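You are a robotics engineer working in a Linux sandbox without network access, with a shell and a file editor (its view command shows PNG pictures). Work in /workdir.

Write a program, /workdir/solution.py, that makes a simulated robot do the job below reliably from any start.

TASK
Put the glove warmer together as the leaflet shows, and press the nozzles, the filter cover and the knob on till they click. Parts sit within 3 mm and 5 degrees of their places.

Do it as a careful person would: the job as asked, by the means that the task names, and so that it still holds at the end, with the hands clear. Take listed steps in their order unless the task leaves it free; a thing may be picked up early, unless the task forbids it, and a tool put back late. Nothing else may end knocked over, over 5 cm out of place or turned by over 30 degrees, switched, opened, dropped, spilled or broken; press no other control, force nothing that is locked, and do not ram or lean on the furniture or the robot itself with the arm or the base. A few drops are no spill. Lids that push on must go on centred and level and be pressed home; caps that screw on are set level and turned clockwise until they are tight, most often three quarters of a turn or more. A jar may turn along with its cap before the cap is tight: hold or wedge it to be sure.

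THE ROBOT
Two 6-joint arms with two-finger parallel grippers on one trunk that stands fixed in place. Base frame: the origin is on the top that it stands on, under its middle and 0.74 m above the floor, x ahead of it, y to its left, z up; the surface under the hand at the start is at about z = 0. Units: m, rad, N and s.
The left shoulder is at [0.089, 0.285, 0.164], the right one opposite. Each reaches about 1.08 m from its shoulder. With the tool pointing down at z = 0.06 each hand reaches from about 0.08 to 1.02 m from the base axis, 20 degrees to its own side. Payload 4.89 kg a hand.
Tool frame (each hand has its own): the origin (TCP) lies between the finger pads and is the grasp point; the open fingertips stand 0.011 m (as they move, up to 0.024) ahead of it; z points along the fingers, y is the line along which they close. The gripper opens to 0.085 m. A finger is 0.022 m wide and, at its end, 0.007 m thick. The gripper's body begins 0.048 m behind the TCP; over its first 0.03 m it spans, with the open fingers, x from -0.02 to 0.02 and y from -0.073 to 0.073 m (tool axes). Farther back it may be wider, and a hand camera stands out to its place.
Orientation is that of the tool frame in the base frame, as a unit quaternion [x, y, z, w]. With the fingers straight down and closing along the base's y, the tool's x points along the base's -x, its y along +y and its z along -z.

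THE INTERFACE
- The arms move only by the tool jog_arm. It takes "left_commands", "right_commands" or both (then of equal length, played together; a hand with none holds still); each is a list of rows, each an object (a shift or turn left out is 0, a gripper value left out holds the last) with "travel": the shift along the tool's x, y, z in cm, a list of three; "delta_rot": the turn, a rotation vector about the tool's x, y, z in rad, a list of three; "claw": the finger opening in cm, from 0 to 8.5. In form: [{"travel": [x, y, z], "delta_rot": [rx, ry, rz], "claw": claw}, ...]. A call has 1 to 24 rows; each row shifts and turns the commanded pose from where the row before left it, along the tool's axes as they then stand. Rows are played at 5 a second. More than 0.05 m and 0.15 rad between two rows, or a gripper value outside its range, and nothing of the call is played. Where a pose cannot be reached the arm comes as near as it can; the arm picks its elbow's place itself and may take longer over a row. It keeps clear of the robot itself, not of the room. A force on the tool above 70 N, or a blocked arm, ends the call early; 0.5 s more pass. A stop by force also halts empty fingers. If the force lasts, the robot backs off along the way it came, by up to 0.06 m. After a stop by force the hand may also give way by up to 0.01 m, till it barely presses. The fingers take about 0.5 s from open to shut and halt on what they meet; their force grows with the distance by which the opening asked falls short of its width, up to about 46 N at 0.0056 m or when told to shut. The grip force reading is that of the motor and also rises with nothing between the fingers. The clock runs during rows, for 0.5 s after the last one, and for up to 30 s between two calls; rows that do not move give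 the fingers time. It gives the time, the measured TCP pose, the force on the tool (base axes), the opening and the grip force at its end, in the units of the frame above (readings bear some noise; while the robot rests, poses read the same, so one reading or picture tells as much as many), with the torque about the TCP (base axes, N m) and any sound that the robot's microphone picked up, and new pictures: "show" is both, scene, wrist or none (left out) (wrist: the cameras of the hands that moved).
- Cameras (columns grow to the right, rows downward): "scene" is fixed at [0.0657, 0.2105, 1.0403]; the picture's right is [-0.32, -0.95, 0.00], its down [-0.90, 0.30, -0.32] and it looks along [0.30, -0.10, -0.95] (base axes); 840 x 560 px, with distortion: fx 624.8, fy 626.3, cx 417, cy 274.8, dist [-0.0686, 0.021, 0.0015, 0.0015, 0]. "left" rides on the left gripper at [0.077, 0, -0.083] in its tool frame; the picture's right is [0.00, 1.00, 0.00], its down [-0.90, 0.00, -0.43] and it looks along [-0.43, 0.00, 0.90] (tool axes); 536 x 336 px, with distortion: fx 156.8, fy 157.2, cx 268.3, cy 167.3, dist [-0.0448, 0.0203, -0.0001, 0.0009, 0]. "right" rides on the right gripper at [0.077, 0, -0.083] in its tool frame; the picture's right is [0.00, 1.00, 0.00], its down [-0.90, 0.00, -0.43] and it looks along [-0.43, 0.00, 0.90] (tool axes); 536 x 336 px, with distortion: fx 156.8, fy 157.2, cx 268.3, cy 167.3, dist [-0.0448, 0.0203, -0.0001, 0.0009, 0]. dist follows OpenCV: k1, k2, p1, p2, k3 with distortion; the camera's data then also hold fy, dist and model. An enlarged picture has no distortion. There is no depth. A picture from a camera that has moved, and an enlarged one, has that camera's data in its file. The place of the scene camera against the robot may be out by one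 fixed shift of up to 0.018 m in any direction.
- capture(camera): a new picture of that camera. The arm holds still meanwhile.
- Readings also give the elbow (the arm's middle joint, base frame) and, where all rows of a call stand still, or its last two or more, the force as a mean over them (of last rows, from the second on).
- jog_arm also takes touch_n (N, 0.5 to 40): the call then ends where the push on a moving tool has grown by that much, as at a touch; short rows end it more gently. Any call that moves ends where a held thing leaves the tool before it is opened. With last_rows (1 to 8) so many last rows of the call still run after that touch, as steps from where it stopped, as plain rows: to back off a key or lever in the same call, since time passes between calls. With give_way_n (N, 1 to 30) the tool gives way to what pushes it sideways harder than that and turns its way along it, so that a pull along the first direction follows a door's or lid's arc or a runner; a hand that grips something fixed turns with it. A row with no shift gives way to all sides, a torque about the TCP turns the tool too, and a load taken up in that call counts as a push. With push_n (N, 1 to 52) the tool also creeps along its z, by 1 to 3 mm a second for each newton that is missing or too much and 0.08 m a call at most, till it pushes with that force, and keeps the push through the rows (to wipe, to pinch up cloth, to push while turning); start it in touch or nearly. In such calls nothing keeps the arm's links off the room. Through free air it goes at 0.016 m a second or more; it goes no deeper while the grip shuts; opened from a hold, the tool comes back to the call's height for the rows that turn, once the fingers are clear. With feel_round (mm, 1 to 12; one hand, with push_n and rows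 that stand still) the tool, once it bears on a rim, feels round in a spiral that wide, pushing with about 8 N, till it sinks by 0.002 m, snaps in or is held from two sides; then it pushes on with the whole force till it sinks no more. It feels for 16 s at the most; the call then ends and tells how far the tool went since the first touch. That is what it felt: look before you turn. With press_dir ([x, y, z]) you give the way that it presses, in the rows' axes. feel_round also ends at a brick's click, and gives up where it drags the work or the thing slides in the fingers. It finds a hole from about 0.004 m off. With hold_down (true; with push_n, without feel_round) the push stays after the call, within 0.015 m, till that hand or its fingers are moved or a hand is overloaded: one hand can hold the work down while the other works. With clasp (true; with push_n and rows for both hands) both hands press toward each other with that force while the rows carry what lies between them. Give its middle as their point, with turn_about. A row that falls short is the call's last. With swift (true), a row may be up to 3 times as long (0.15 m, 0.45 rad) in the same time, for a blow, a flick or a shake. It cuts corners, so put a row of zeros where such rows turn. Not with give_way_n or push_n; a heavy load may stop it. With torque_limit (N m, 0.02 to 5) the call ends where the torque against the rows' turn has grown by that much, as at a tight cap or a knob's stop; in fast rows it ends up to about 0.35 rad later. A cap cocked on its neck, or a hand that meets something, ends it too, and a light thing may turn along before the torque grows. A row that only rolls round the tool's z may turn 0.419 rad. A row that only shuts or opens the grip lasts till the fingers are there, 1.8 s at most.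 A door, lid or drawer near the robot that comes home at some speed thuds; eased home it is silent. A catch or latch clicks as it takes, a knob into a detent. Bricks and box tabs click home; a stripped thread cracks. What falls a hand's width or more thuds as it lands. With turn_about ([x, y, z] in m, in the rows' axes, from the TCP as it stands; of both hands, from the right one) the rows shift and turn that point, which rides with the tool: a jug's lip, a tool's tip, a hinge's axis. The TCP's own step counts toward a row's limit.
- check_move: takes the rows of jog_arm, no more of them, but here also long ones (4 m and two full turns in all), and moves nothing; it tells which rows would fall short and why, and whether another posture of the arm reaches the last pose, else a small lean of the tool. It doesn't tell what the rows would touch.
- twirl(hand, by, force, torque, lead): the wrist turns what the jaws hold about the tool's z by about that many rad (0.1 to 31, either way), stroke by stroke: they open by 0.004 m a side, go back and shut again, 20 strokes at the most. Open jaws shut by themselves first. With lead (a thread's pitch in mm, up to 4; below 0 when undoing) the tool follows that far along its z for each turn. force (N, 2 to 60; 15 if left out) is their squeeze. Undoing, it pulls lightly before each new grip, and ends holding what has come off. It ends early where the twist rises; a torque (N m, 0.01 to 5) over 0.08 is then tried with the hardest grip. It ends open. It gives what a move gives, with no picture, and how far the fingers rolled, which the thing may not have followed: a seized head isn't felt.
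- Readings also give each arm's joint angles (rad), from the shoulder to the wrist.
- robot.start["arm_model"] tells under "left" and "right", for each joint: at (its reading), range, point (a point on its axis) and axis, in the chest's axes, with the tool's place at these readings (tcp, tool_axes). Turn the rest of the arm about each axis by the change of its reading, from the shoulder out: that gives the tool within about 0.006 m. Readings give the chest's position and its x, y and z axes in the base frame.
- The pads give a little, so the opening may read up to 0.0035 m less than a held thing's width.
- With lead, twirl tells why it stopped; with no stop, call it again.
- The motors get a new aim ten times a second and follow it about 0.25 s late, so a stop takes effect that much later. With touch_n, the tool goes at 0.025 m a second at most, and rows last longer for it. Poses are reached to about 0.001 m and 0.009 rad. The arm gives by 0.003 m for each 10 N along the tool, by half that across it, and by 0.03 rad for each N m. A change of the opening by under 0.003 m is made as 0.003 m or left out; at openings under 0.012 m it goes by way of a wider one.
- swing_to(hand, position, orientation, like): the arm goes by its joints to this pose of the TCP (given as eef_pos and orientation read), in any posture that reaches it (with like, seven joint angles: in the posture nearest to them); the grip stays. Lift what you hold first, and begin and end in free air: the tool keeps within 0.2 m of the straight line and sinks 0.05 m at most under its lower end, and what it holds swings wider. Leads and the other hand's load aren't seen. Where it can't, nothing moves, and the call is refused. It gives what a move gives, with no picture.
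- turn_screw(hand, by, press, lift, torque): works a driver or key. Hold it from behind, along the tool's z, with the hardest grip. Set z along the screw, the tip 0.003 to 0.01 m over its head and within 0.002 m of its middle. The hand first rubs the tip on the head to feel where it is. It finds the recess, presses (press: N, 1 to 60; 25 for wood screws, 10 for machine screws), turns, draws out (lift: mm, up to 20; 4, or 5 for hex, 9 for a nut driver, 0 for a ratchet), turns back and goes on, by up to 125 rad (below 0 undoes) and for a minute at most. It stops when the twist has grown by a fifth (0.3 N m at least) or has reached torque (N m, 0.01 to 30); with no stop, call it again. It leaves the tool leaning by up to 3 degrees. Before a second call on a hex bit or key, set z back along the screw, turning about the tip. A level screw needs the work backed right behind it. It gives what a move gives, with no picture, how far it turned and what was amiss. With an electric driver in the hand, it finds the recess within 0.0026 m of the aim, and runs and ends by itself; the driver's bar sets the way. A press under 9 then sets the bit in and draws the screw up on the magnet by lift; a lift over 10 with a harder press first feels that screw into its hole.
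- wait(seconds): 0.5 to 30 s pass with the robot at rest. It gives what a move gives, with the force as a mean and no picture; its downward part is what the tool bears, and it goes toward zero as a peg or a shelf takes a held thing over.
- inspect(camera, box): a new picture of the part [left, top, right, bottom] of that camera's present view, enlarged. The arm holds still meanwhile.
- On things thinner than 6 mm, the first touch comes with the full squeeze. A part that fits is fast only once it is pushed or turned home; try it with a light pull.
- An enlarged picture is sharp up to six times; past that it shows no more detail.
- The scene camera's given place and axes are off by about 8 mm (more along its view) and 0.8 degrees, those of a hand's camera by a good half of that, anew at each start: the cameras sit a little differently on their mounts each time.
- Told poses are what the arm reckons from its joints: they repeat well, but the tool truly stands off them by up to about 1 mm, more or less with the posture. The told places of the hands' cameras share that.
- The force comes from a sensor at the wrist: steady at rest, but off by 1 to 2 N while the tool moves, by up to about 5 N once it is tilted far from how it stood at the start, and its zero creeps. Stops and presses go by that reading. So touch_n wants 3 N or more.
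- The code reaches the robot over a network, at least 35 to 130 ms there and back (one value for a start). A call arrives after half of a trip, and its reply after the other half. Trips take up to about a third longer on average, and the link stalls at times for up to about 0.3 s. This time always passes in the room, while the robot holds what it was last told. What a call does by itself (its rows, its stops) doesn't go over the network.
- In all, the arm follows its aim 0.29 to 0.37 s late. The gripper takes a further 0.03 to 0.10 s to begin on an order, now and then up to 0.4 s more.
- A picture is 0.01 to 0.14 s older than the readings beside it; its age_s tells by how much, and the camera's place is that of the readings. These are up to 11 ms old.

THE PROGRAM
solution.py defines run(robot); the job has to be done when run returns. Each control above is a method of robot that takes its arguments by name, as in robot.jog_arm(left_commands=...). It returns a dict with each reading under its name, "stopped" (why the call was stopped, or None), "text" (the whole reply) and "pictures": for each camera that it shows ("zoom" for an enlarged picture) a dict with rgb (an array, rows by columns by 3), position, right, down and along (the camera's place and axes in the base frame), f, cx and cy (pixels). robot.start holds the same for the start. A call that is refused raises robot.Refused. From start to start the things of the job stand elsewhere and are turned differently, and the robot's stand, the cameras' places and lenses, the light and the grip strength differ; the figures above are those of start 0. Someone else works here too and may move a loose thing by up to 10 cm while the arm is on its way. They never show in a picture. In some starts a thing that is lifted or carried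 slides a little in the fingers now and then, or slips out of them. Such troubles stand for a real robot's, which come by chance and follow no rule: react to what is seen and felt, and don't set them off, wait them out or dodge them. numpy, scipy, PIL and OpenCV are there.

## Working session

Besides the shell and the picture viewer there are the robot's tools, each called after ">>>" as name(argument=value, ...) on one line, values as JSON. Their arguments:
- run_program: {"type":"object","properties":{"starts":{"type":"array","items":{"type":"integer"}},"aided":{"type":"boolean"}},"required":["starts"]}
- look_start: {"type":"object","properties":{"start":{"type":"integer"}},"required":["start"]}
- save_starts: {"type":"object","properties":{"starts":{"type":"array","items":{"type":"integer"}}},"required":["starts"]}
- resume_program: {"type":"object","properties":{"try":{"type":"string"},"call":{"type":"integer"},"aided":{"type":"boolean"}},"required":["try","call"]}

Start 0 reads:
time: 0.0
left_eef_pos: [0.5345, 0.3852, 0.3459]
left_orientation: [0.0, 1.0, 0.0, 0.0]
left_force: [0.0, 0.0, 0.0]
left_torque: [0.0, 0.0, 0.0]
left_finger_gap: 0.0853
left_finger_force: 0.0
left_joint angles: [-0.213, -0.084, 0.0, 1.653, 1.569, 1.571, -0.213]
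left_elbow: [0.0269, 0.406, 0.5879]
right_eef_pos: [0.5511, -0.1091, 0.3092]
right_orientation: [0.003, 1.0, 0.002, 0.001]
right_force: [0.0, 0.0, 0.0]
right_torque: [0.0, 0.0, 0.0]
right_finger_gap: 0.0853
right_finger_force: 0.1
right_joint angles: [0.33, 0.175, 0.0, 1.477, 1.653, 1.567, 0.335]
right_elbow: [0.1279, -0.3891, 0.583]
chest position: [0.0001, 0.0001, 0.1639]
chest axes: [[1.0, 0.0, 0.0], [0.0, 1.0, 0.0], [0.0, 0.0, 1.0]]
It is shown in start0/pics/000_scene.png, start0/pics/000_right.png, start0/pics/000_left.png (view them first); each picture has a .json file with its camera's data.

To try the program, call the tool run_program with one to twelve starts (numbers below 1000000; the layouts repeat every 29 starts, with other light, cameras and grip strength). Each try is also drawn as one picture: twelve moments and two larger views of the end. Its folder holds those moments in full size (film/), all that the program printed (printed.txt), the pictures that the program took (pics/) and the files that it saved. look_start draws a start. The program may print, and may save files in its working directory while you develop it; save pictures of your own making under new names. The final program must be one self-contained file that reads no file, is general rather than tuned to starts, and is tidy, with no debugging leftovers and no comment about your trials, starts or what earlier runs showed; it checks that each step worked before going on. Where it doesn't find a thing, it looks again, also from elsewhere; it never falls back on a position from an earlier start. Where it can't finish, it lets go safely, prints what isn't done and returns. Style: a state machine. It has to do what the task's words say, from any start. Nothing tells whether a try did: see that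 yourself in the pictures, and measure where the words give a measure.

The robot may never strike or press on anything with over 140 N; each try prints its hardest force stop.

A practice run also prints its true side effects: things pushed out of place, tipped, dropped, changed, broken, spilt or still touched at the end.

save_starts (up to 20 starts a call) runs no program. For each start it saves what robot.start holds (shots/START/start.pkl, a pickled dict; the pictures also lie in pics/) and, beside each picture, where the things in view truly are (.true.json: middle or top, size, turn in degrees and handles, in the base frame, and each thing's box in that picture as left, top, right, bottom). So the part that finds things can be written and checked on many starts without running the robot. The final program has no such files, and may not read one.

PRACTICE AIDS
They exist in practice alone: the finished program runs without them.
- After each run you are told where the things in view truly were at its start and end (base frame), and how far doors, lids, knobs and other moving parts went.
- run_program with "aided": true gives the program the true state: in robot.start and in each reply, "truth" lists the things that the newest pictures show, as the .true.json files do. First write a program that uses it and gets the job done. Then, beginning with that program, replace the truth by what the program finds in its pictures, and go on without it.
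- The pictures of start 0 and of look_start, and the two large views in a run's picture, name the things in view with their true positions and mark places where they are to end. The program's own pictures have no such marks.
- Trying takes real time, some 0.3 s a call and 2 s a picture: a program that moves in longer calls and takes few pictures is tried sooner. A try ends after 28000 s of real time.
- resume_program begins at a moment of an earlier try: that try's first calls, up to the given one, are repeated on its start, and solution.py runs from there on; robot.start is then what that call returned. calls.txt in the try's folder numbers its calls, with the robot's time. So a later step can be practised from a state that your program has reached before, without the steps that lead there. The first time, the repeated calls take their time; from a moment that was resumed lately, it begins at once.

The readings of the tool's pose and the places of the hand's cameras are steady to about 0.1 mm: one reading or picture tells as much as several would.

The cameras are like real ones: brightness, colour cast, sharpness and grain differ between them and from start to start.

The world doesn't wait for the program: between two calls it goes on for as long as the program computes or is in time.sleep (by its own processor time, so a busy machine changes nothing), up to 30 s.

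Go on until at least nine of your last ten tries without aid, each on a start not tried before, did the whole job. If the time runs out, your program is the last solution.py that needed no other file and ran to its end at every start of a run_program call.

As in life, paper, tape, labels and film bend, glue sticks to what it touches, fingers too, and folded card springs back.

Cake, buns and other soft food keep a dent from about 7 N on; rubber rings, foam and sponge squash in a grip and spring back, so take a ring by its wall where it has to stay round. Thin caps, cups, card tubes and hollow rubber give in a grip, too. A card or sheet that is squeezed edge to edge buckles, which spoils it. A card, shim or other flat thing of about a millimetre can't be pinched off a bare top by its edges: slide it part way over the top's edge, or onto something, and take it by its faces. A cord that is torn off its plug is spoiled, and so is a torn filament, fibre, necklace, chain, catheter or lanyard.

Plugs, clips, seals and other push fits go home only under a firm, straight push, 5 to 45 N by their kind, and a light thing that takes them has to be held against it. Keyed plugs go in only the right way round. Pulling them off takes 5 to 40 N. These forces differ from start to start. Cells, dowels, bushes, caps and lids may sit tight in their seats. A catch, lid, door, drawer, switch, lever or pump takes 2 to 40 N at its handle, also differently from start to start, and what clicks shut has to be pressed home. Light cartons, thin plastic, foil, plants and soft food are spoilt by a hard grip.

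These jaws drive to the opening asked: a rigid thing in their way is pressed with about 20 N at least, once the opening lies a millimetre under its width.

```bash
cd /workdir; ls -laR . | head -50; for f in start0/pics/*.json; do echo $f; cat $f; echo; done; nproc; free -g; python3 -c "import cv2, scipy, numpy; print(cv2.__version__, scipy.__version__, numpy.__version__)"
```

```text
.:
total 16
drwxr-xr-x  4 agent agent 4096 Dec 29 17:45 .
drwxr-xr-x 22 root  root  4096 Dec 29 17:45 ..
drwxr-xr-x  2 agent agent 4096 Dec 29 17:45 pics
drwxr-xr-x  3 agent agent 4096 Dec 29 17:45 start0

./pics:
total 8
drwxr-xr-x 2 agent agent 4096 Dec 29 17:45 .
drwxr-xr-x 4 agent agent 4096 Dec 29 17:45 ..

./start0:
total 12
drwxr-xr-x 3 agent agent 4096 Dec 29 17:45 .
drwxr-xr-x 4 agent agent 4096 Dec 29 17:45 ..
drwxr-xr-x 2 agent agent 4096 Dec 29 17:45 pics

./start0/pics:
total 1248
drwxr-xr-x 2 agent agent   4096 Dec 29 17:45 .
drwxr-xr-x 3 agent agent   4096 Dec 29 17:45 ..
-rw-r--r-- 1 agent agent    274 Jan  1  1970 000_left.json
-rw-r--r-- 1 agent agent 271327 Jan  1  1970 000_left.png
-rw-r--r-- 1 agent agent    274 Jan  1  1970 000_right.json
-rw-r--r-- 1 agent agent 246925 Jan  1  1970 000_right.png
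-rw-r--r-- 1 agent agent    274 Jan  1  1970 000_scene.json
-rw-r--r-- 1 agent agent 729526 Jan  1  1970 000_scene.png
start0/pics/000_left.json
{"position": [0.4584, 0.3853, 0.4291], "right": [0.002, 1.0, 0.0002], "down": [0.9034, -0.0019, 0.4288], "along": [0.4288, -0.0006, -0.9034], "f": 156.8, "cx": 268.3, "cy": 167.3, "fy": 157.2, "dist": [-0.0448, 0.0203, -0.0001, 0.0009, 0], "model": "radial", "age_s": 0.044}
start0/pics/000_right.json
{"position": [0.4739, -0.1102, 0.3923], "right": [0.0069, 1.0, 0.0039], "down": [0.9029, -0.008, 0.4299], "along": [0.4299, 0.0005, -0.9029], "f": 156.8, "cx": 268.3, "cy": 167.3, "fy": 157.2, "dist": [-0.0448, 0.0203, -0.0001, 0.0009, 0], "model": "radial", "age_s": 0.041}
start0/pics/000_scene.json
{"position": [0.0657, 0.2105, 1.0403], "right": [-0.3206, -0.9472, 0.0], "down": [-0.8974, 0.3038, -0.32], "along": [0.3031, -0.1026, -0.9474], "f": 624.8, "cx": 417.0, "cy": 274.8, "fy": 626.3, "dist": [-0.0686, 0.021, 0.0015, 0.0015, 0], "model": "radial", "age_s": 0.047}
2
               total        used        free      shared  buff/cache   available
Mem:               3           0           3           0           0           3
Swap:              0           0           0
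4.12.0 1.16.1 2.3.5
```

View /workdir/start0/pics/000_scene.png

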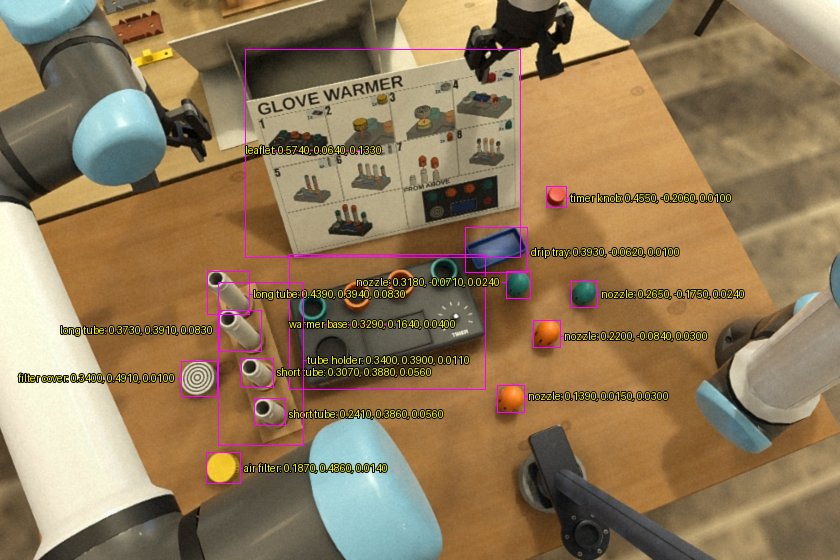

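View /workdir/start0/pics/000_right.png

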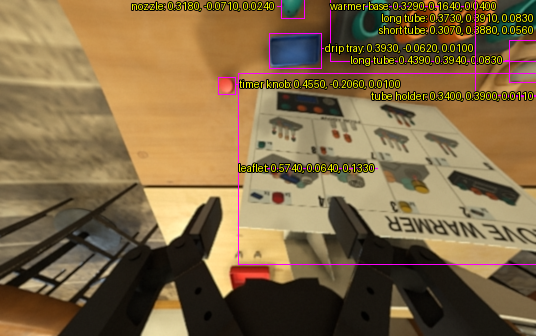

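View /workdir/start0/pics/000_left.png

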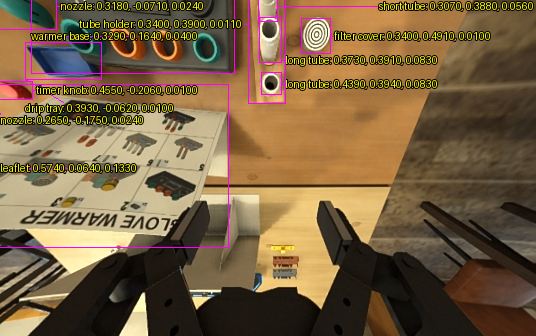

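>>> save_starts(starts=[0,1,2,3,4,5,6,7,8,9,10,11,12,13,14])

```text
shots/0: start.pkl, pics/000_scene.true.json, pics/000_right.true.json, pics/000_left.true.json
shots/1: start.pkl, pics/000_scene.true.json, pics/000_right.true.json, pics/000_left.true.json
shots/2: start.pkl, pics/000_scene.true.json, pics/000_right.true.json, pics/000_left.true.json
shots/3: start.pkl, pics/000_scene.true.json, pics/000_right.true.json, pics/000_left.true.json
shots/4: start.pkl, pics/000_scene.true.json, pics/000_right.true.json, pics/000_left.true.json
shots/5: start.pkl, pics/000_scene.true.json, pics/000_right.true.json, pics/000_left.true.json
shots/6: start.pkl, pics/000_scene.true.json, pics/000_right.true.json, pics/000_left.true.json
shots/7: start.pkl, pics/000_scene.true.json, pics/000_right.true.json, pics/000_left.true.json
shots/8: start.pkl, pics/000_scene.true.json, pics/000_right.true.json, pics/000_left.true.json
shots/9: start.pkl, pics/000_scene.true.json, pics/000_right.true.json, pics/000_left.true.json
shots/10: start.pkl, pics/000_scene.true.json, pics/000_right.true.json, pics/000_left.true.json
shots/11: start.pkl, pics/000_scene.true.json, pics/000_right.true.json, pics/000_left.true.json
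shots/12: start.pkl, pics/000_scene.true.json, pics/000_right.true.json, pics/000_left.true.json
shots/13: start.pkl, pics/000_scene.true.json, pics/000_right.true.json, pics/000_left.true.json
shots/14: start.pkl, pics/000_scene.true.json, pics/000_right.true.json, pics/000_left.true.json
```

```bash
cd /workdir; ls -R shots | head -40; cat shots/0/pics/*scene*.true.json; python3 -c "
import pickle
d=pickle.load(open('shots/0/start.pkl','rb'))
for k,v in d.items():
    if k=='pictures':
        for c,p in v.items(): print(c,{a:(b if a!='rgb' else b.shape) for a,b in p.items()})
    else: print(k,repr(v))
"
```

```text
shots:
0
1
10
11
12
13
14
2
3
4
5
6
7
8
9

shots/0:
pics
start.pkl

shots/0/pics:
000_left.json
000_left.png
000_left.true.json
000_right.json
000_right.png
000_right.true.json
000_scene.json
000_scene.png
000_scene.true.json

shots/1:
pics
start.pkl

shots/1/pics:
000_left.json
000_left.png
000_left.true.json
{"time_s": 0.0, "things": [{"name": "warmer base", "centre": [0.329, 0.164, 0.04], "size": [0.3, 0.152, 0.079], "yaw": -93.0, "tilt": 0, "foot_top_z": [0.0, 0.079], "box": [289, 254, 485, 389]}, {"name": "short tube", "centre": [0.241, 0.386, 0.056], "size": [0.032, 0.03, 0.099], "yaw": -88.0, "tilt": 0, "foot_top_z": [0.006, 0.105], "box": [254, 398, 285, 425]}, {"name": "long tube", "centre": [0.439, 0.394, 0.083], "size": [0.032, 0.03, 0.154], "yaw": -88.0, "tilt": 0, "foot_top_z": [0.006, 0.16], "box": [207, 271, 249, 314]}, {"name": "long tube", "centre": [0.373, 0.391, 0.083], "size": [0.032, 0.03, 0.154], "yaw": -88.0, "tilt": 0, "foot_top_z": [0.006, 0.16], "box": [219, 310, 261, 351]}, {"name": "short tube", "centre": [0.307, 0.388, 0.056], "size": [0.032, 0.03, 0.099], "yaw": -88.0, "tilt": 0, "foot_top_z": [0.006, 0.105], "box": [241, 358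, 273, 387]}, {"name": "air filter", "centre": [0.187, 0.486, 0.014], "size": [0.046, 0.046, 0.028], "yaw": -85.0, "tilt": 0, "foot_top_z": [0.0, 0.028], "box": [206, 452, 240, 483]}, {"name": "drip tray", "centre": [0.393, -0.062, 0.01], "size": [0.1, 0.05, 0.02], "yaw": -87.0, "tilt": 0, "foot_top_z": [0.0, 0.02], "box": [465, 227, 527, 272]}, {"name": "nozzle", "centre": [0.265, -0.175, 0.024], "size": [0.038, 0.038, 0.048], "yaw": -75.0, "tilt": 0, "foot_top_z": [0.0, 0.048], "box": [571, 281, 597, 307]}, {"name": "nozzle", "centre": [0.139, 0.015, 0.03], "size": [0.038, 0.038, 0.06], "yaw": -97.0, "tilt": 0, "foot_top_z": [0.0, 0.06], "box": [497, 385, 524, 412]}, {"name": "nozzle", "centre": [0.22, -0.084, 0.03], "size": [0.038, 0.038, 0.06], "yaw": -106.0, "tilt": 0, "foot_top_z": [0.0, 0.06], "box": [533, 320, 560, 347]}, {"name": "nozzle", "centre": [0.318, -0.071, 0.024], "size": [0.038, 0.038, 0.048], "yaw": -110.0, "tilt": 0, "foot_top_z": [0.0, 0.048], "box": [506, 271, 530, 298]}, {"name": "filter cover", "centre": [0.34, 0.491, 0.01], "size": [0.056, 0.056, 0.02], "yaw": -85.0, "tilt": 0, "foot_top_z": [0.0, 0.02], "box": [181, 361, 217, 396]}, {"name": "timer knob", "centre": [0.455, -0.206, 0.01], "size": [0.032, 0.032, 0.02], "yaw": -117.0, "tilt": 0, "foot_top_z": [0.0, 0.02], "box": [546, 186, 566, 207]}, {"name": "leaflet", "centre": [0.574, 0.064, 0.133], "size": [0.42, 0.193, 0.265], "yaw": -96.0, "tilt": 0, "foot_top_z": [0.0, 0.265], "box": [245, 49, 520, 257]}, {"name": "tube holder", "centre": [0.34, 0.39, 0.011], "size": [0.07, 0.27, 0.022], "yaw": -88.0, "tilt": 0, "foot_top_z": [0.0, 0.022], "box": [218, 282, 303, 445]}]}stopped None
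text 'time: 0.0\nleft_eef_pos: [0.5345, 0.3852, 0.3459]\nleft_orientation: [0.0, 1.0, 0.0, 0.0]\nleft_force: [0.0, 0.0, 0.0]\nleft_torque: [0.0, 0.0, 0.0]\nleft_finger_gap: 0.0853\nleft_finger_force: 0.0\nleft_joint angles: [-0.213, -0.084, 0.0, 1.653, 1.569, 1.571, -0.213]\nleft_elbow: [0.0269, 0.406, 0.5879]\nright_eef_pos: [0.5511, -0.1091, 0.3092]\nright_orientation: [0.003, 1.0, 0.002, 0.001]\nright_force: [0.0, 0.0, 0.0]\nright_torque: [0.0, 0.0, 0.0]\nright_finger_gap: 0.0853\nright_finger_force: 0.1\nright_joint angles: [0.33, 0.175, 0.0, 1.477, 1.653, 1.567, 0.335]\nright_elbow: [0.1279, -0.3891, 0.583]\nchest position: [0.0001, 0.0001, 0.1639]\nchest axes: [[1.0, 0.0, 0.0], [0.0, 1.0, 0.0], [0.0, 0.0, 1.0]]'
time 0.0
left_eef_pos [0.5345, 0.3852, 0.3459]
left_orientation [0.0, 1.0, 0.0, 0.0]
left_force [0.0, 0.0, 0.0]
left_torque [0.0, 0.0, 0.0]
left_finger_gap 0.0853
left_finger_force 0.0
left_joint angles [-0.213, -0.084, 0.0, 1.653, 1.569, 1.571, -0.213]
left_elbow [0.0269, 0.406, 0.5879]
right_eef_pos [0.5511, -0.1091, 0.3092]
right_orientation [0.003, 1.0, 0.002, 0.001]
right_force [0.0, 0.0, 0.0]
right_torque [0.0, 0.0, 0.0]
right_finger_gap 0.0853
right_finger_force 0.1
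right_joint angles [0.33, 0.175, 0.0, 1.477, 1.653, 1.567, 0.335]
right_elbow [0.1279, -0.3891, 0.583]
chest position [0.0001, 0.0001, 0.1639]
chest axes [[1.0, 0.0, 0.0], [0.0, 1.0, 0.0], [0.0, 0.0, 1.0]]
scene {'position': array([0.0657, 0.2105, 1.0403]), 'right': array([-0.3206, -0.9472,  0.    ]), 'down': array([-0.8974,  0.3038, -0.32  ]), 'along': array([ 0.3031, -0.1026, -0.9474]), 'f': 624.8, 'cx': 417.0, 'cy': 274.8, 'fy': 626.3, 'dist': array([-0.0686,  0.021 ,  0.0015,  0.0015,  0.    ]), 'model': 'radial', 'age_s': 0.047, 'rgb': (560, 840, 3)}
right {'position': array([ 0.4739, -0.1102,  0.3923]), 'right': array([0.0069, 1.    , 0.0039]), 'down': array([ 0.9029, -0.008 ,  0.4299]), 'along': array([ 4.299e-01,  5.000e-04, -9.029e-01]), 'f': 156.8, 'cx': 268.3, 'cy': 167.3, 'fy': 157.2, 'dist': array([-0.0448,  0.0203, -0.0001,  0.0009,  0.    ]), 'model': 'radial', 'age_s': 0.041, 'rgb': (336, 536, 3)}
left {'position': array([0.4584, 0.3853, 0.4291]), 'right': array([2.e-03, 1.e+00, 2.e-04]), 'down': array([ 0.9034, -0.0019,  0.4288]), 'along': array([ 4.288e-01, -6.000e-04, -9.034e-01]), 'f': 156.8, 'cx': 268.3, 'cy': 167.3, 'fy': 157.2, 'dist': array([-0.0448,  0.0203, -0.0001,  0.0009,  0.    ]), 'model': 'radial', 'age_s': 0.044, 'rgb': (336, 536, 3)}
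arm_model {'left': {'at': [-0.21241, -0.08378, 0.0, 1.65318, 1.56923, 1.57062, -0.21258], 'range': [[-2.96706, 2.96706], [-1.65806, 1.95477], [0.0, 0.0], [0.03491, 2.86234], [-1.15192, 4.76475], [-2.96706, 2.96706], [-3.05433, 3.05433]], 'point': [[0.06, 0.42, 0.0], [0.0891, 0.2851, 0.0], [0.0891, 0.2851, 0.0], [0.0267, 0.4057, 0.4235], [0.4099, 0.4883, 0.4241], [0.4367, 0.3642, 0.4241], [0.5344, 0.3852, 0.3241]], 'axis': [[0.0, 0.0, -1.0], [-0.2108, 0.9775, 0.0], [0.0, 0.0, 0.0], [-0.2108, 0.9775, 0.0], [0.2108, -0.9775, 0.0], [0.9775, 0.2108, -0.0002], [0.0002, 0.0002, 1.0]], 'slides': [False, False, False, False, False, False, False], 'tcp': [0.5344, 0.3852, 0.182], 'tool_axes': [[-1.0, 0.0001, 0.0002], [0.0001, 1.0, -0.0002], [-0.0002, -0.0002, -1.0]]}, 'right': {'at': [0.33039, 0.17541, 0.0, 1.47585, 1.65318, 1.56818, 0.33545], 'range': [[-2.96706, 2.96706], [-1.65806, 1.95477], [0.0, 0.0], [0.03491, 2.86234], [-1.15192, 4.76475], [-2.96706, 2.96706], [-3.05433, 3.05433]], 'point': [[0.06, -0.42, 0.0], [0.0152, -0.2895, 0.0], [0.0152, -0.2895, 0.0], [0.1279, -0.3893, 0.4185], [0.4975, -0.2626, 0.387], [0.4563, -0.1424, 0.387], [0.5509, -0.1097, 0.2872]], 'axis': [[0.0, 0.0, 1.0], [-0.3244, 0.9459, 0.0], [0.0, 0.0, 0.0], [-0.3244, 0.9459, 0.0], [0.3244, -0.9459, 0.0], [-0.9459, -0.3244, -0.0019], [0.0009, 0.0031, -1.0]], 'slides': [False, False, False, False, False, False, False], 'tcp': [0.5511, -0.1092, 0.1452], 'tool_axes': [[-1.0, 0.005, -0.0009], [0.005, 1.0, 0.0031], [0.0009, 0.0031, -1.0]]}}
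```

>>> save_starts(starts=[15,16,17,18,19,20,21,22,23,24,25,26,27,28])

```text
shots/15: start.pkl, pics/000_scene.true.json, pics/000_right.true.json, pics/000_left.true.json
shots/16: start.pkl, pics/000_scene.true.json, pics/000_right.true.json, pics/000_left.true.json
shots/17: start.pkl, pics/000_scene.true.json, pics/000_right.true.json, pics/000_left.true.json
shots/18: start.pkl, pics/000_scene.true.json, pics/000_right.true.json, pics/000_left.true.json
shots/19: start.pkl, pics/000_scene.true.json, pics/000_right.true.json, pics/000_left.true.json
shots/20: start.pkl, pics/000_scene.true.json, pics/000_right.true.json, pics/000_left.true.json
shots/21: start.pkl, pics/000_scene.true.json, pics/000_right.true.json, pics/000_left.true.json
shots/22: start.pkl, pics/000_scene.true.json, pics/000_right.true.json, pics/000_left.true.json
shots/23: start.pkl, pics/000_scene.true.json, pics/000_right.true.json, pics/000_left.true.json
shots/24: start.pkl, pics/000_scene.true.json, pics/000_right.true.json, pics/000_left.true.json
shots/25: start.pkl, pics/000_scene.true.json, pics/000_right.true.json, pics/000_left.true.json
shots/26: start.pkl, pics/000_scene.true.json, pics/000_right.true.json, pics/000_left.true.json
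shots/27: start.pkl, pics/000_scene.true.json, pics/000_right.true.json, pics/000_left.true.json
shots/28: start.pkl, pics/000_scene.true.json, pics/000_right.true.json, pics/000_left.true.json
```

```bash
cd /workdir; mkdir -p w; cat > mont.py <<'E'
import sys,cv2,numpy as np
def mont(files,cols,out,scale=1.0):
    ims=[cv2.imread(f) if isinstance(f,str) else f for f in files]
    ims=[cv2.resize(i,None,fx=scale,fy=scale,interpolation=cv2.INTER_AREA if scale<1 else cv2.INTER_CUBIC) for i in ims]
    h=max(i.shape[0] for i in ims);w=max(i.shape[1] for i in ims)
    rows=(len(ims)+cols-1)//cols
    M=np.zeros((rows*h,cols*w,3),np.uint8)
    for k,i in enumerate(ims):
        M[k//cols*h:k//cols*h+i.shape[0],k%cols*w:k%cols*w+i.shape[1]]=i
    cv2.imwrite(out,M)
if __name__=='__main__':
    mont(sys.argv[4:],int(sys.argv[2]),sys.argv[1],float(sys.argv[3]))
E
python3 mont.py w/a.png 2 1 shots/{1,2,3,4}/pics/000_scene.png;python3 mont.py w/b.png 3 0.75 shots/{5,6,7,8,9,10,11,12,13}/pics/000_scene.png
```

```text
(no output)
```

View /workdir/w/a.png

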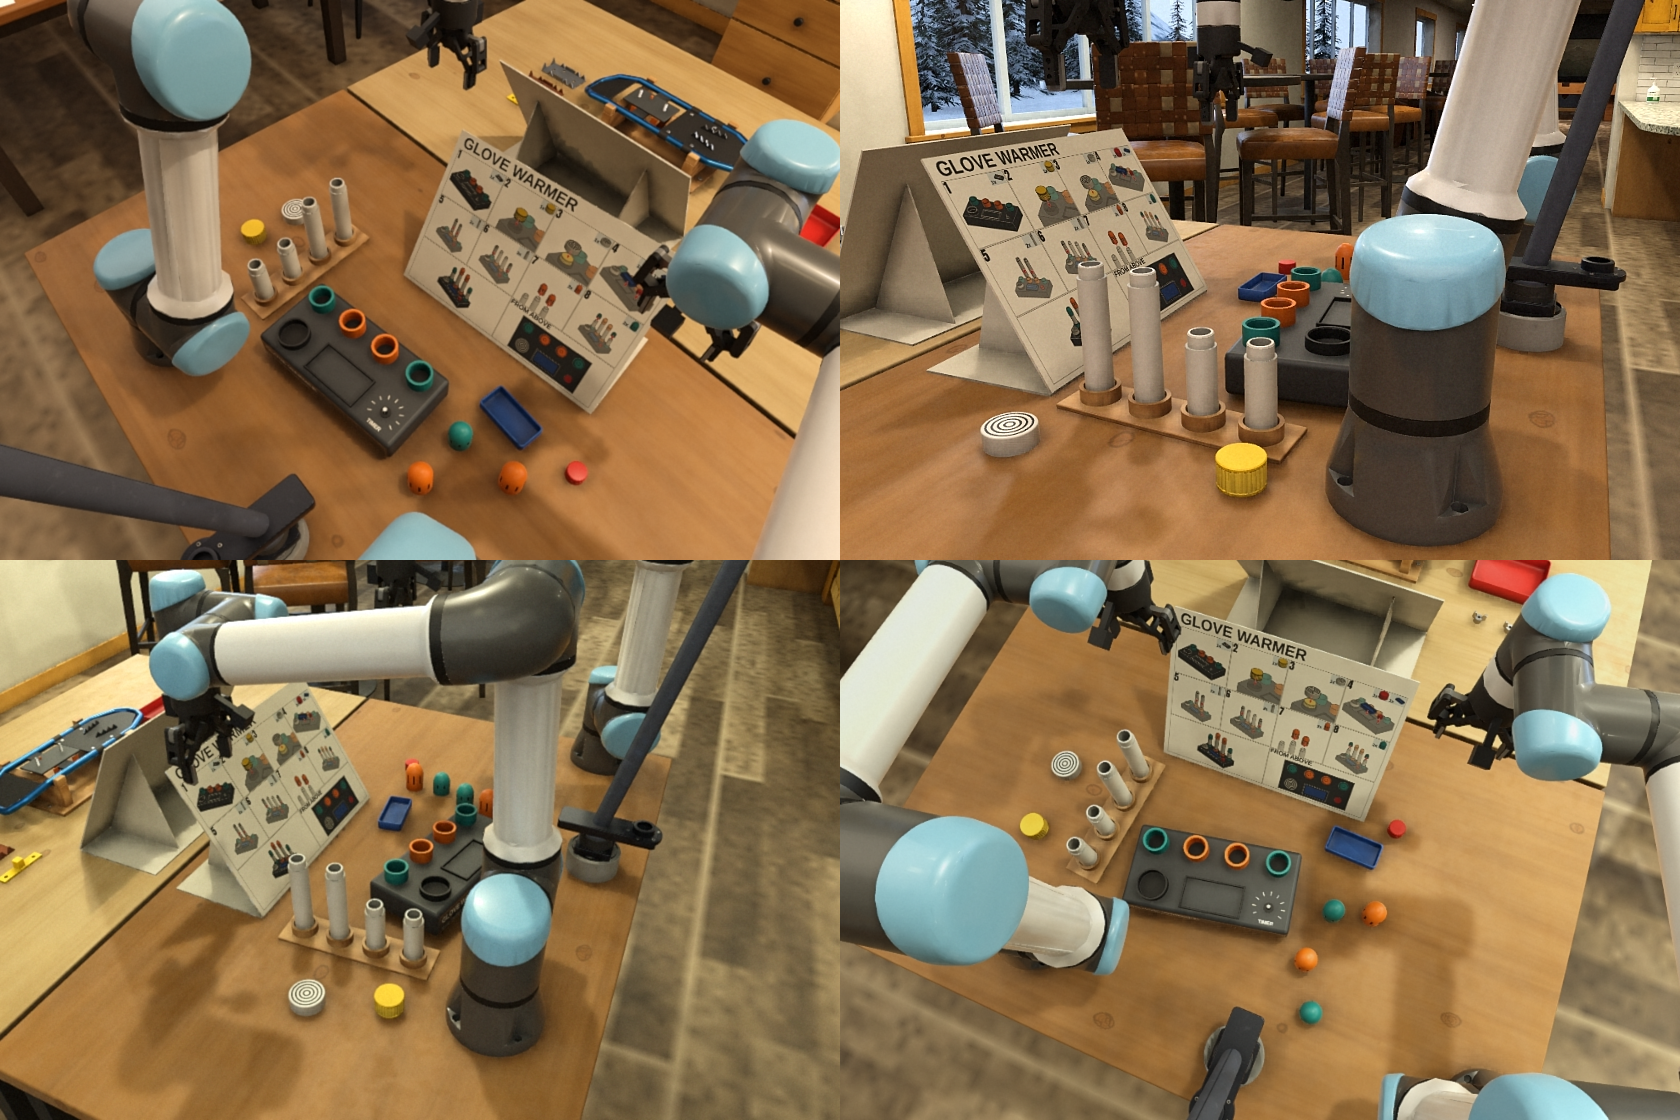

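View /workdir/w/b.png

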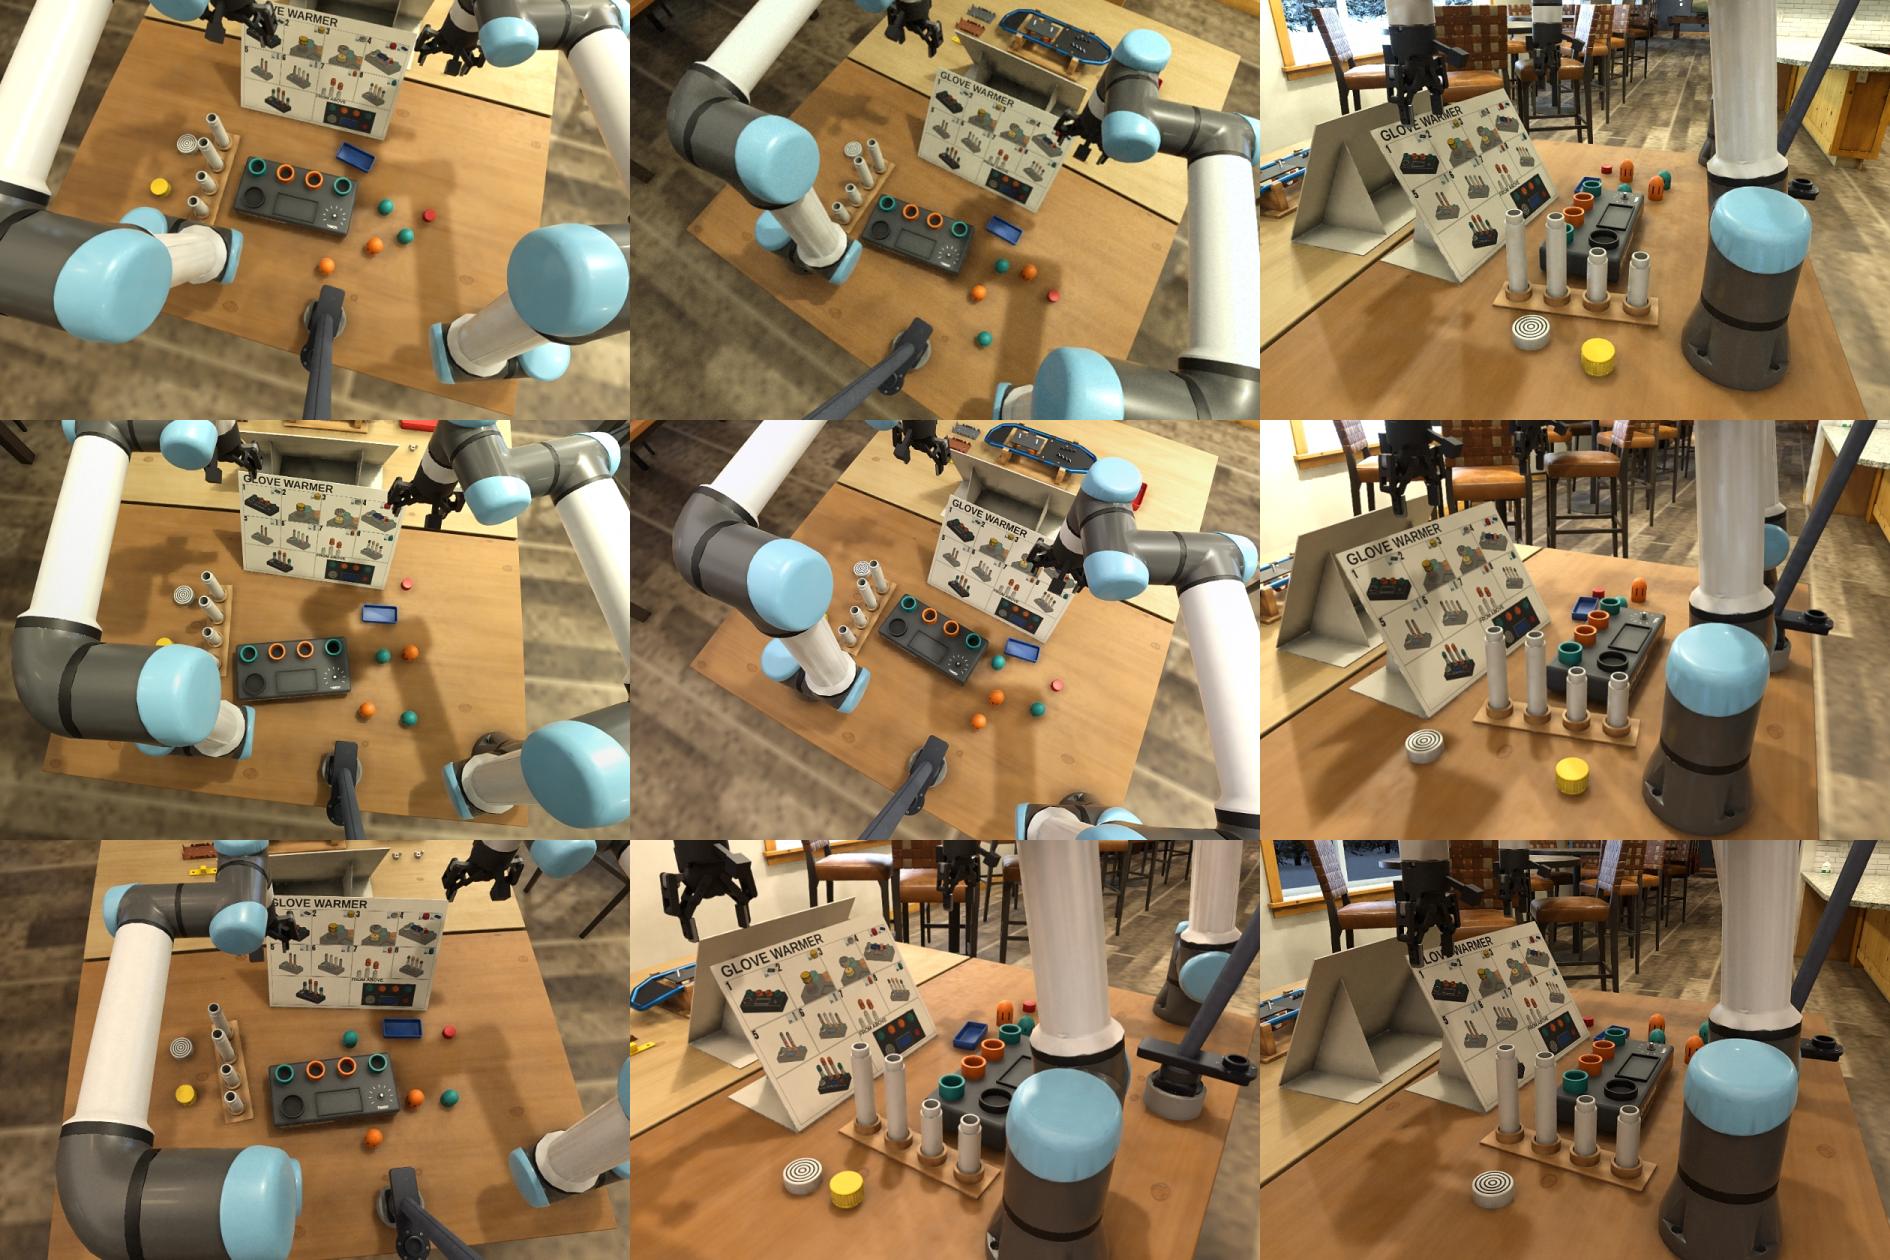

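```bash
cd /workdir; cat > tr.py <<'E'
import json,pickle,numpy as np,collections
D=collections.defaultdict(list)
for s in range(29):
    th={}
    for c in ['scene','left','right']:
        for t in json.load(open(f'shots/{s}/pics/000_{c}.true.json'))['things']:
            th[(t['name'],tuple(t['centre']))]=t
    d=pickle.load(open(f'shots/{s}/start.pkl','rb'))
    b=[t for t in th.values() if t['name']=='warmer base'][0]
    print(s,len(th),'base',b['centre'],b['yaw'],b['size'],'L',d['left_eef_pos'],'R',d['right_eef_pos'],'cam',d['pictures']['scene']['position'],d['pictures']['left']['f'],d['pictures']['right']['f'],d['pictures']['left']['rgb'].shape, d['chest position'])
    for t in th.values():
        D[(t['name'],round(t['size'][2],3))].append(t['centre']+[t['yaw']]+t['size']+t['foot_top_z'])
for k,v in sorted(D.items()):
    v=np.array(v);print(k,len(v),v.min(0),v.max(0))
E
python3 tr.py
```

```text
0 15 base [0.329, 0.164, 0.04] -93.0 [0.3, 0.152, 0.079] L [0.5345, 0.3852, 0.3459] R [0.5511, -0.1091, 0.3092] cam [0.0657 0.2105 1.0403] 156.8 156.8 (336, 536, 3) [0.0001, 0.0001, 0.1639]
1 15 base [0.256, 0.141, 0.04] -82.0 [0.3, 0.152, 0.079] L [0.6817, 0.3744, 0.2824] R [0.5211, -0.2074, 0.2884] cam [ 0.0415 -0.2778  0.8838] 156.8 156.8 (336, 536, 3) [0.0, -0.0001, 0.1641]
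2 14 base [0.241, 0.165, 0.04] -82.0 [0.3, 0.152, 0.079] L [0.4641, 0.3156, 0.3467] R [0.5399, -0.1518, 0.2761] cam [-0.0368  0.967   0.3622] 156.8 156.8 (336, 536, 3) [-0.0, 0.0001, 0.1638]
3 16 base [0.239, 0.141, 0.04] -104.0 [0.3, 0.152, 0.079] L [0.5857, 0.3463, 0.2781] R [0.4613, -0.1121, 0.3692] cam [-0.0895  1.1189  0.8399] 156.8 156.8 (336, 536, 3) [-0.0001, -0.0002, 0.1639]
4 16 base [0.261, 0.149, 0.04] -79.0 [0.3, 0.152, 0.079] L [0.5379, 0.3759, 0.2704] R [0.537, -0.1612, 0.2979] cam [ 0.0671 -0.0215  1.0195] 156.8 156.8 (336, 536, 3) [0.0, 0.0001, 0.1642]
5 16 base [0.276, 0.152, 0.04] -88.0 [0.3, 0.152, 0.079] L [0.4688, 0.3085, 0.3641] R [0.5911, -0.1013, 0.2647] cam [0.016  0.0579 0.9904] 156.8 156.8 (336, 536, 3) [-0.0, 0.0001, 0.164]
6 14 base [0.272, 0.158, 0.04] -79.0 [0.3, 0.152, 0.079] L [0.6085, 0.3597, 0.3562] R [0.5488, -0.117, 0.3477] cam [ 0.0608 -0.0757  1.0107] 156.8 156.8 (336, 536, 3) [-0.0001, -0.0001, 0.1639]
7 16 base [0.325, 0.162, 0.04] -91.0 [0.3, 0.152, 0.079] L [0.6211, 0.2855, 0.2757] R [0.5393, -0.1542, 0.262] cam [0.1467 0.9279 0.4535] 156.8 156.8 (336, 536, 3) [-0.0, -0.0001, 0.164]
8 16 base [0.245, 0.153, 0.04] -79.0 [0.3, 0.152, 0.079] L [0.6106, 0.3184, 0.3435] R [0.5534, -0.0901, 0.3474] cam [0.103  0.0875 1.0303] 156.8 156.8 (336, 536, 3) [-0.0001, 0.0001, 0.1638]
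9 15 base [0.322, 0.155, 0.04] -95.0 [0.3, 0.152, 0.079] L [0.6221, 0.3303, 0.3559] R [0.4684, -0.0815, 0.3457] cam [ 0.0355 -0.0553  0.9873] 156.8 156.8 (336, 536, 3) [0.0001, -0.0001, 0.164]
10 14 base [0.283, 0.126, 0.04] -90.0 [0.3, 0.152, 0.079] L [0.6051, 0.2597, 0.3125] R [0.6197, -0.2171, 0.3053] cam [0.019  0.9546 0.5048] 156.8 156.8 (336, 536, 3) [0.0003, 0.0002, 0.1637]
11 16 base [0.276, 0.123, 0.04] -88.0 [0.3, 0.152, 0.079] L [0.4987, 0.2563, 0.3173] R [0.5786, -0.1855, 0.3421] cam [-0.0082  0.1804  1.0457] 156.8 156.8 (336, 536, 3) [-0.0001, 0.0002, 0.1641]
12 13 base [0.269, 0.145, 0.04] -88.0 [0.3, 0.152, 0.079] L [0.6518, 0.4031, 0.3181] R [0.5447, -0.1353, 0.2674] cam [-0.0763  0.8305  0.5201] 156.8 156.8 (336, 536, 3) [-0.0001, 0.0, 0.1642]
13 16 base [0.273, 0.105, 0.04] -93.0 [0.3, 0.152, 0.079] L [0.5651, 0.2316, 0.2675] R [0.6536, -0.2821, 0.272] cam [0.0597 0.9564 0.4499] 156.8 156.8 (336, 536, 3) [-0.0001, -0.0002, 0.1639]
14 16 base [0.334, 0.149, 0.04] -88.0 [0.3, 0.152, 0.079] L [0.6429, 0.4634, 0.2616] R [0.5329, -0.1759, 0.3234] cam [ 0.1363 -0.6888  0.3777] 156.8 156.8 (336, 536, 3) [0.0001, -0.0001, 0.164]
15 15 base [0.251, 0.139, 0.04] -97.0 [0.3, 0.152, 0.079] L [0.5149, 0.335, 0.3479] R [0.5364, -0.1648, 0.3322] cam [ 0.0703 -0.1036  1.0104] 156.8 156.8 (336, 536, 3) [0.0, -0.0, 0.1637]
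16 16 base [0.256, 0.147, 0.04] -80.0 [0.3, 0.152, 0.079] L [0.5429, 0.3679, 0.2942] R [0.544, -0.1363, 0.3474] cam [ 0.0754 -0.04    1.0139] 156.8 156.8 (336, 536, 3) [0.0001, -0.0001, 0.164]
17 13 base [0.323, 0.16, 0.04] -97.0 [0.3, 0.152, 0.079] L [0.4831, 0.7747, 0.3099] R [0.5448, -0.1343, 0.3452] cam [-0.1318  0.4469  1.4118] 156.8 156.8 (336, 536, 3) [0.0, 0.0001, 0.164]
18 15 base [0.24, 0.148, 0.04] -90.0 [0.3, 0.152, 0.079] L [0.5907, 0.4384, 0.2634] R [0.5272, -0.1923, 0.3458] cam [4.5200e-02 7.0000e-04 1.0167e+00] 156.8 156.8 (336, 536, 3) [0.0001, -0.0, 0.1638]
19 14 base [0.285, 0.141, 0.04] -89.0 [0.3, 0.152, 0.079] L [0.6342, 0.4368, 0.2828] R [0.5379, -0.1592, 0.3536] cam [0.1298 0.8661 0.6027] 156.8 156.8 (336, 536, 3) [-0.0001, 0.0001, 0.1639]
20 16 base [0.244, 0.129, 0.04] -87.0 [0.3, 0.152, 0.079] L [0.5325, 0.3774, 0.3248] R [0.5511, -0.1038, 0.267] cam [0.0948 0.0154 0.9889] 156.8 156.8 (336, 536, 3) [0.0, 0.0, 0.1639]
21 15 base [0.278, 0.16, 0.04] -91.0 [0.3, 0.152, 0.079] L [0.6197, 0.331, 0.2646] R [0.6078, -0.2042, 0.3325] cam [0.013  0.7576 0.7163] 156.8 156.8 (336, 536, 3) [0.0001, 0.0001, 0.1639]
22 16 base [0.246, 0.143, 0.04] -97.0 [0.3, 0.152, 0.079] L [0.6074, 0.2951, 0.3119] R [0.5507, -0.1069, 0.3045] cam [ 0.0403 -0.0481  0.9936] 156.8 156.8 (336, 536, 3) [-0.0, -0.0001, 0.164]
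23 15 base [0.254, 0.128, 0.04] -86.0 [0.3, 0.152, 0.079] L [0.6261, 0.3359, 0.3099] R [0.5427, -0.1422, 0.3338] cam [0.0924 0.1174 1.0199] 156.8 156.8 (336, 536, 3) [0.0, -0.0001, 0.164]
24 15 base [0.24, 0.144, 0.04] -79.0 [0.3, 0.152, 0.079] L [0.4561, 0.3277, 0.3654] R [0.4735, -0.0437, 0.3611] cam [-0.0118  0.2006  1.0227] 156.8 156.8 (336, 536, 3) [-0.0, -0.0, 0.1642]
25 15 base [0.245, 0.146, 0.04] -99.0 [0.3, 0.152, 0.079] L [0.5161, 0.3756, 0.2652] R [0.542, -0.1457, 0.3246] cam [ 0.1088 -0.1352  0.9973] 156.8 156.8 (336, 536, 3) [0.0002, 0.0001, 0.1639]
26 15 base [0.275, 0.158, 0.04] -83.0 [0.3, 0.152, 0.079] L [0.6136, 0.4509, 0.2981] R [0.6297, -0.1338, 0.2688] cam [0.0277 0.8346 0.6524] 156.8 156.8 (336, 536, 3) [-0.0001, -0.0001, 0.164]
27 13 base [0.271, 0.144, 0.04] -92.0 [0.3, 0.152, 0.079] L [0.6276, 0.4549, 0.327] R [0.5445, -0.1341, 0.3017] cam [0.1147 0.8401 0.6848] 156.8 156.8 (336, 536, 3) [-0.0001, 0.0001, 0.1641]
28 14 base [0.285, 0.156, 0.04] -93.0 [0.3, 0.152, 0.079] L [0.5075, 0.3393, 0.2948] R [0.5408, -0.1498, 0.3544] cam [-0.0112  0.9528  0.4073] 156.8 156.8 (336, 536, 3) [-0.0001, 0.0, 0.164]
('air filter', 0.028) 26 [ 1.80e-01  4.67e-01  1.40e-02 -1.22e+02  4.60e-02  4.60e-02  2.80e-02
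  0.00e+00  2.80e-02] [ 3.54e-01  5.27e-01  1.40e-02 -5.50e+01  4.60e-02  4.60e-02  2.80e-02
  0.00e+00  2.80e-02]
('clamp bar', 0.023) 1 [1.015e+00 4.500e-01 1.200e-02 9.000e+01 9.200e-02 2.100e-02 2.300e-02
 0.000e+00 2.300e-02] [1.015e+00 4.500e-01 1.200e-02 9.000e+01 9.200e-02 2.100e-02 2.300e-02
 0.000e+00 2.300e-02]
('drip tray', 0.02) 29 [ 3.53e-01 -1.53e-01  1.00e-02 -1.22e+02  1.00e-01  5.00e-02  2.00e-02
  0.00e+00  2.00e-02] [ 4.72e-01  3.80e-02  1.00e-02 -6.10e+01  1.00e-01  5.00e-02  2.00e-02
  0.00e+00  2.00e-02]
('filter cover', 0.02) 29 [ 3.35e-01  4.46e-01  1.00e-02 -1.22e+02  5.60e-02  5.60e-02  2.00e-02
  0.00e+00  2.00e-02] [ 4.77e-01  5.27e-01  1.00e-02 -5.60e+01  5.60e-02  5.60e-02  2.00e-02
  0.00e+00  2.00e-02]
('leaflet', 0.265) 49 [ 5.32e-01  3.00e-02  1.33e-01 -9.80e+01  4.20e-01  1.93e-01  2.65e-01
  0.00e+00  2.65e-01] [ 0.851  0.256  0.133 90.     0.42   0.193  0.265  0.     0.265]
('long tube', 0.154) 58 [ 2.98e-01  3.19e-01  8.30e-02 -9.80e+01  3.20e-02  3.00e-02  1.54e-01
  6.00e-03  1.60e-01] [ 4.58e-01  3.96e-01  8.30e-02 -7.90e+01  3.20e-02  3.00e-02  1.54e-01
  6.00e-03  1.60e-01]
('nozzle', 0.048) 50 [ 1.09e-01 -2.27e-01  2.40e-02 -1.27e+02  3.80e-02  3.80e-02  4.80e-02
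  0.00e+00  4.80e-02] [ 4.13e-01  6.40e-02  2.40e-02 -5.50e+01  3.80e-02  3.80e-02  4.80e-02
  0.00e+00  4.80e-02]
('nozzle', 0.06) 55 [ 1.07e-01 -2.04e-01  3.00e-02 -1.25e+02  3.80e-02  3.80e-02  6.00e-02
  0.00e+00  6.00e-02] [ 4.24e-01  4.00e-02  3.00e-02 -5.10e+01  3.80e-02  3.80e-02  6.00e-02
  0.00e+00  6.00e-02]
('short tube', 0.099) 57 [ 1.69e-01  3.35e-01  5.60e-02 -9.70e+01  3.20e-02  3.00e-02  9.90e-02
  6.00e-03  1.05e-01] [ 3.26e-01  3.94e-01  5.60e-02 -7.90e+01  3.20e-02  3.00e-02  9.90e-02
  6.00e-03  1.05e-01]
('timer knob', 0.02) 29 [ 2.78e-01 -2.57e-01  1.00e-02 -1.29e+02  3.20e-02  3.20e-02  2.00e-02
  0.00e+00  2.00e-02] [ 5.3e-01 -7.7e-02  1.0e-02 -5.5e+01  3.2e-02  3.2e-02  2.0e-02  0.0e+00
  2.0e-02]
('tube holder', 0.022) 22 [ 2.75e-01  3.31e-01  1.10e-02 -9.70e+01  7.00e-02  2.70e-01  2.20e-02
  0.00e+00  2.20e-02] [ 3.59e-01  3.90e-01  1.10e-02 -8.10e+01  7.00e-02  2.70e-01  2.20e-02
  0.00e+00  2.20e-02]
('warmer base', 0.079) 29 [ 2.39e-01  1.05e-01  4.00e-02 -1.04e+02  3.00e-01  1.52e-01  7.90e-02
  0.00e+00  7.90e-02] [ 3.34e-01  1.65e-01  4.00e-02 -7.90e+01  3.00e-01  1.52e-01  7.90e-02
  0.00e+00  7.90e-02]
('wing nut', 0.025) 1 [ 9.70e-01 -2.75e-01  1.30e-02  9.00e+01  3.00e-02  1.70e-02  2.50e-02
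  0.00e+00  2.50e-02] [ 9.70e-01 -2.75e-01  1.30e-02  9.00e+01  3.00e-02  1.70e-02  2.50e-02
  0.00e+00  2.50e-02]
```

>>> look_start(start=1)

```text
time: 0.0
left_eef_pos: [0.6817, 0.3744, 0.2824]
left_orientation: [0.0, 1.0, 0.0, 0.0]
left_force: [0.0, 0.0, 0.0]
left_torque: [0.0, 0.0, 0.0]
left_finger_gap: 0.0851
left_finger_force: 0.1
left_joint angles: [-0.143, 0.284, 0.0, 1.407, 1.693, 1.571, -0.145]
left_elbow: [0.179, 0.4299, 0.5719]
right_eef_pos: [0.5211, -0.2074, 0.2884]
right_orientation: [0.001, 1.0, 0.0, 0.0]
right_force: [0.0, 0.0, 0.0]
right_torque: [0.0, 0.0, 0.0]
right_finger_gap: 0.0851
right_finger_force: 0.0
right_joint angles: [0.166, 0.005, 0.0, 1.716, 1.721, 1.571, 0.166]
right_elbow: [0.0612, -0.4131, 0.5889]
chest position: [0.0, -0.0001, 0.1641]
chest axes: [[1.0, -0.0004, 0.0], [0.0004, 1.0, 0.0], [0.0, 0.0, 1.0]]
pictures: runs/003_start1/pics/000_scene.png, runs/003_start1/pics/000_right.png, runs/003_start1/pics/000_left.png
```

View /workdir/runs/003_start1/pics/000_scene.png

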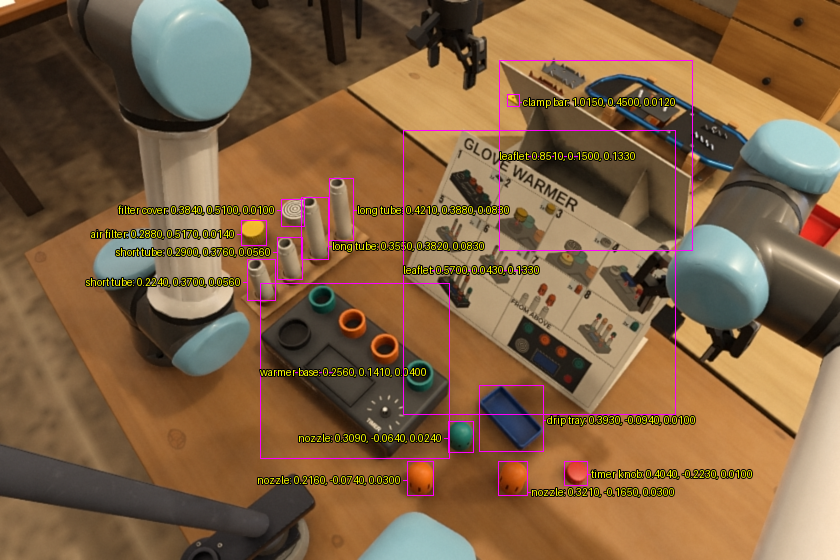

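```bash
cd /workdir; cat > solution.py <<'E'
import numpy as np, cv2, pickle, time
def run(robot):
    print([a for a in dir(robot) if not a.startswith('_')])
    print(robot.start.keys())
    print(robot.start.get('truth'))
    r=robot.inspect(camera='scene',box=[1170-840,40,1420-840,270])
    print(r['text'])
    for k,v in r['pictures'].items(): print(k,{a:(b if a!='rgb' else b.shape) for a,b in v.items()})
    r=robot.inspect(camera='scene',box=[330,70,470,170])
    r=robot.inspect(camera='scene',box=[450,90,590,190])
    r=robot.inspect(camera='scene',box=[325,130,465,230])
    r=robot.inspect(camera='scene',box=[430,160,570,260])
    r=robot.inspect(camera='scene',box=[275,255,475,385])
    r=robot.inspect(camera='scene',box=[170,160,370,330])
    r=robot.inspect(camera='left',box=[200,0,340,100])
    for k,v in r['pictures'].items(): print(k,{a:(b if a!='rgb' else b.shape) for a,b in v.items()})
    r=robot.inspect(camera='left',box=[0,0,536,336])
    for k,v in r['pictures'].items(): print(k,{a:(b if a!='rgb' else b.shape) for a,b in v.items()})
    print(r['text'])
E
```

```text
(no output)
```

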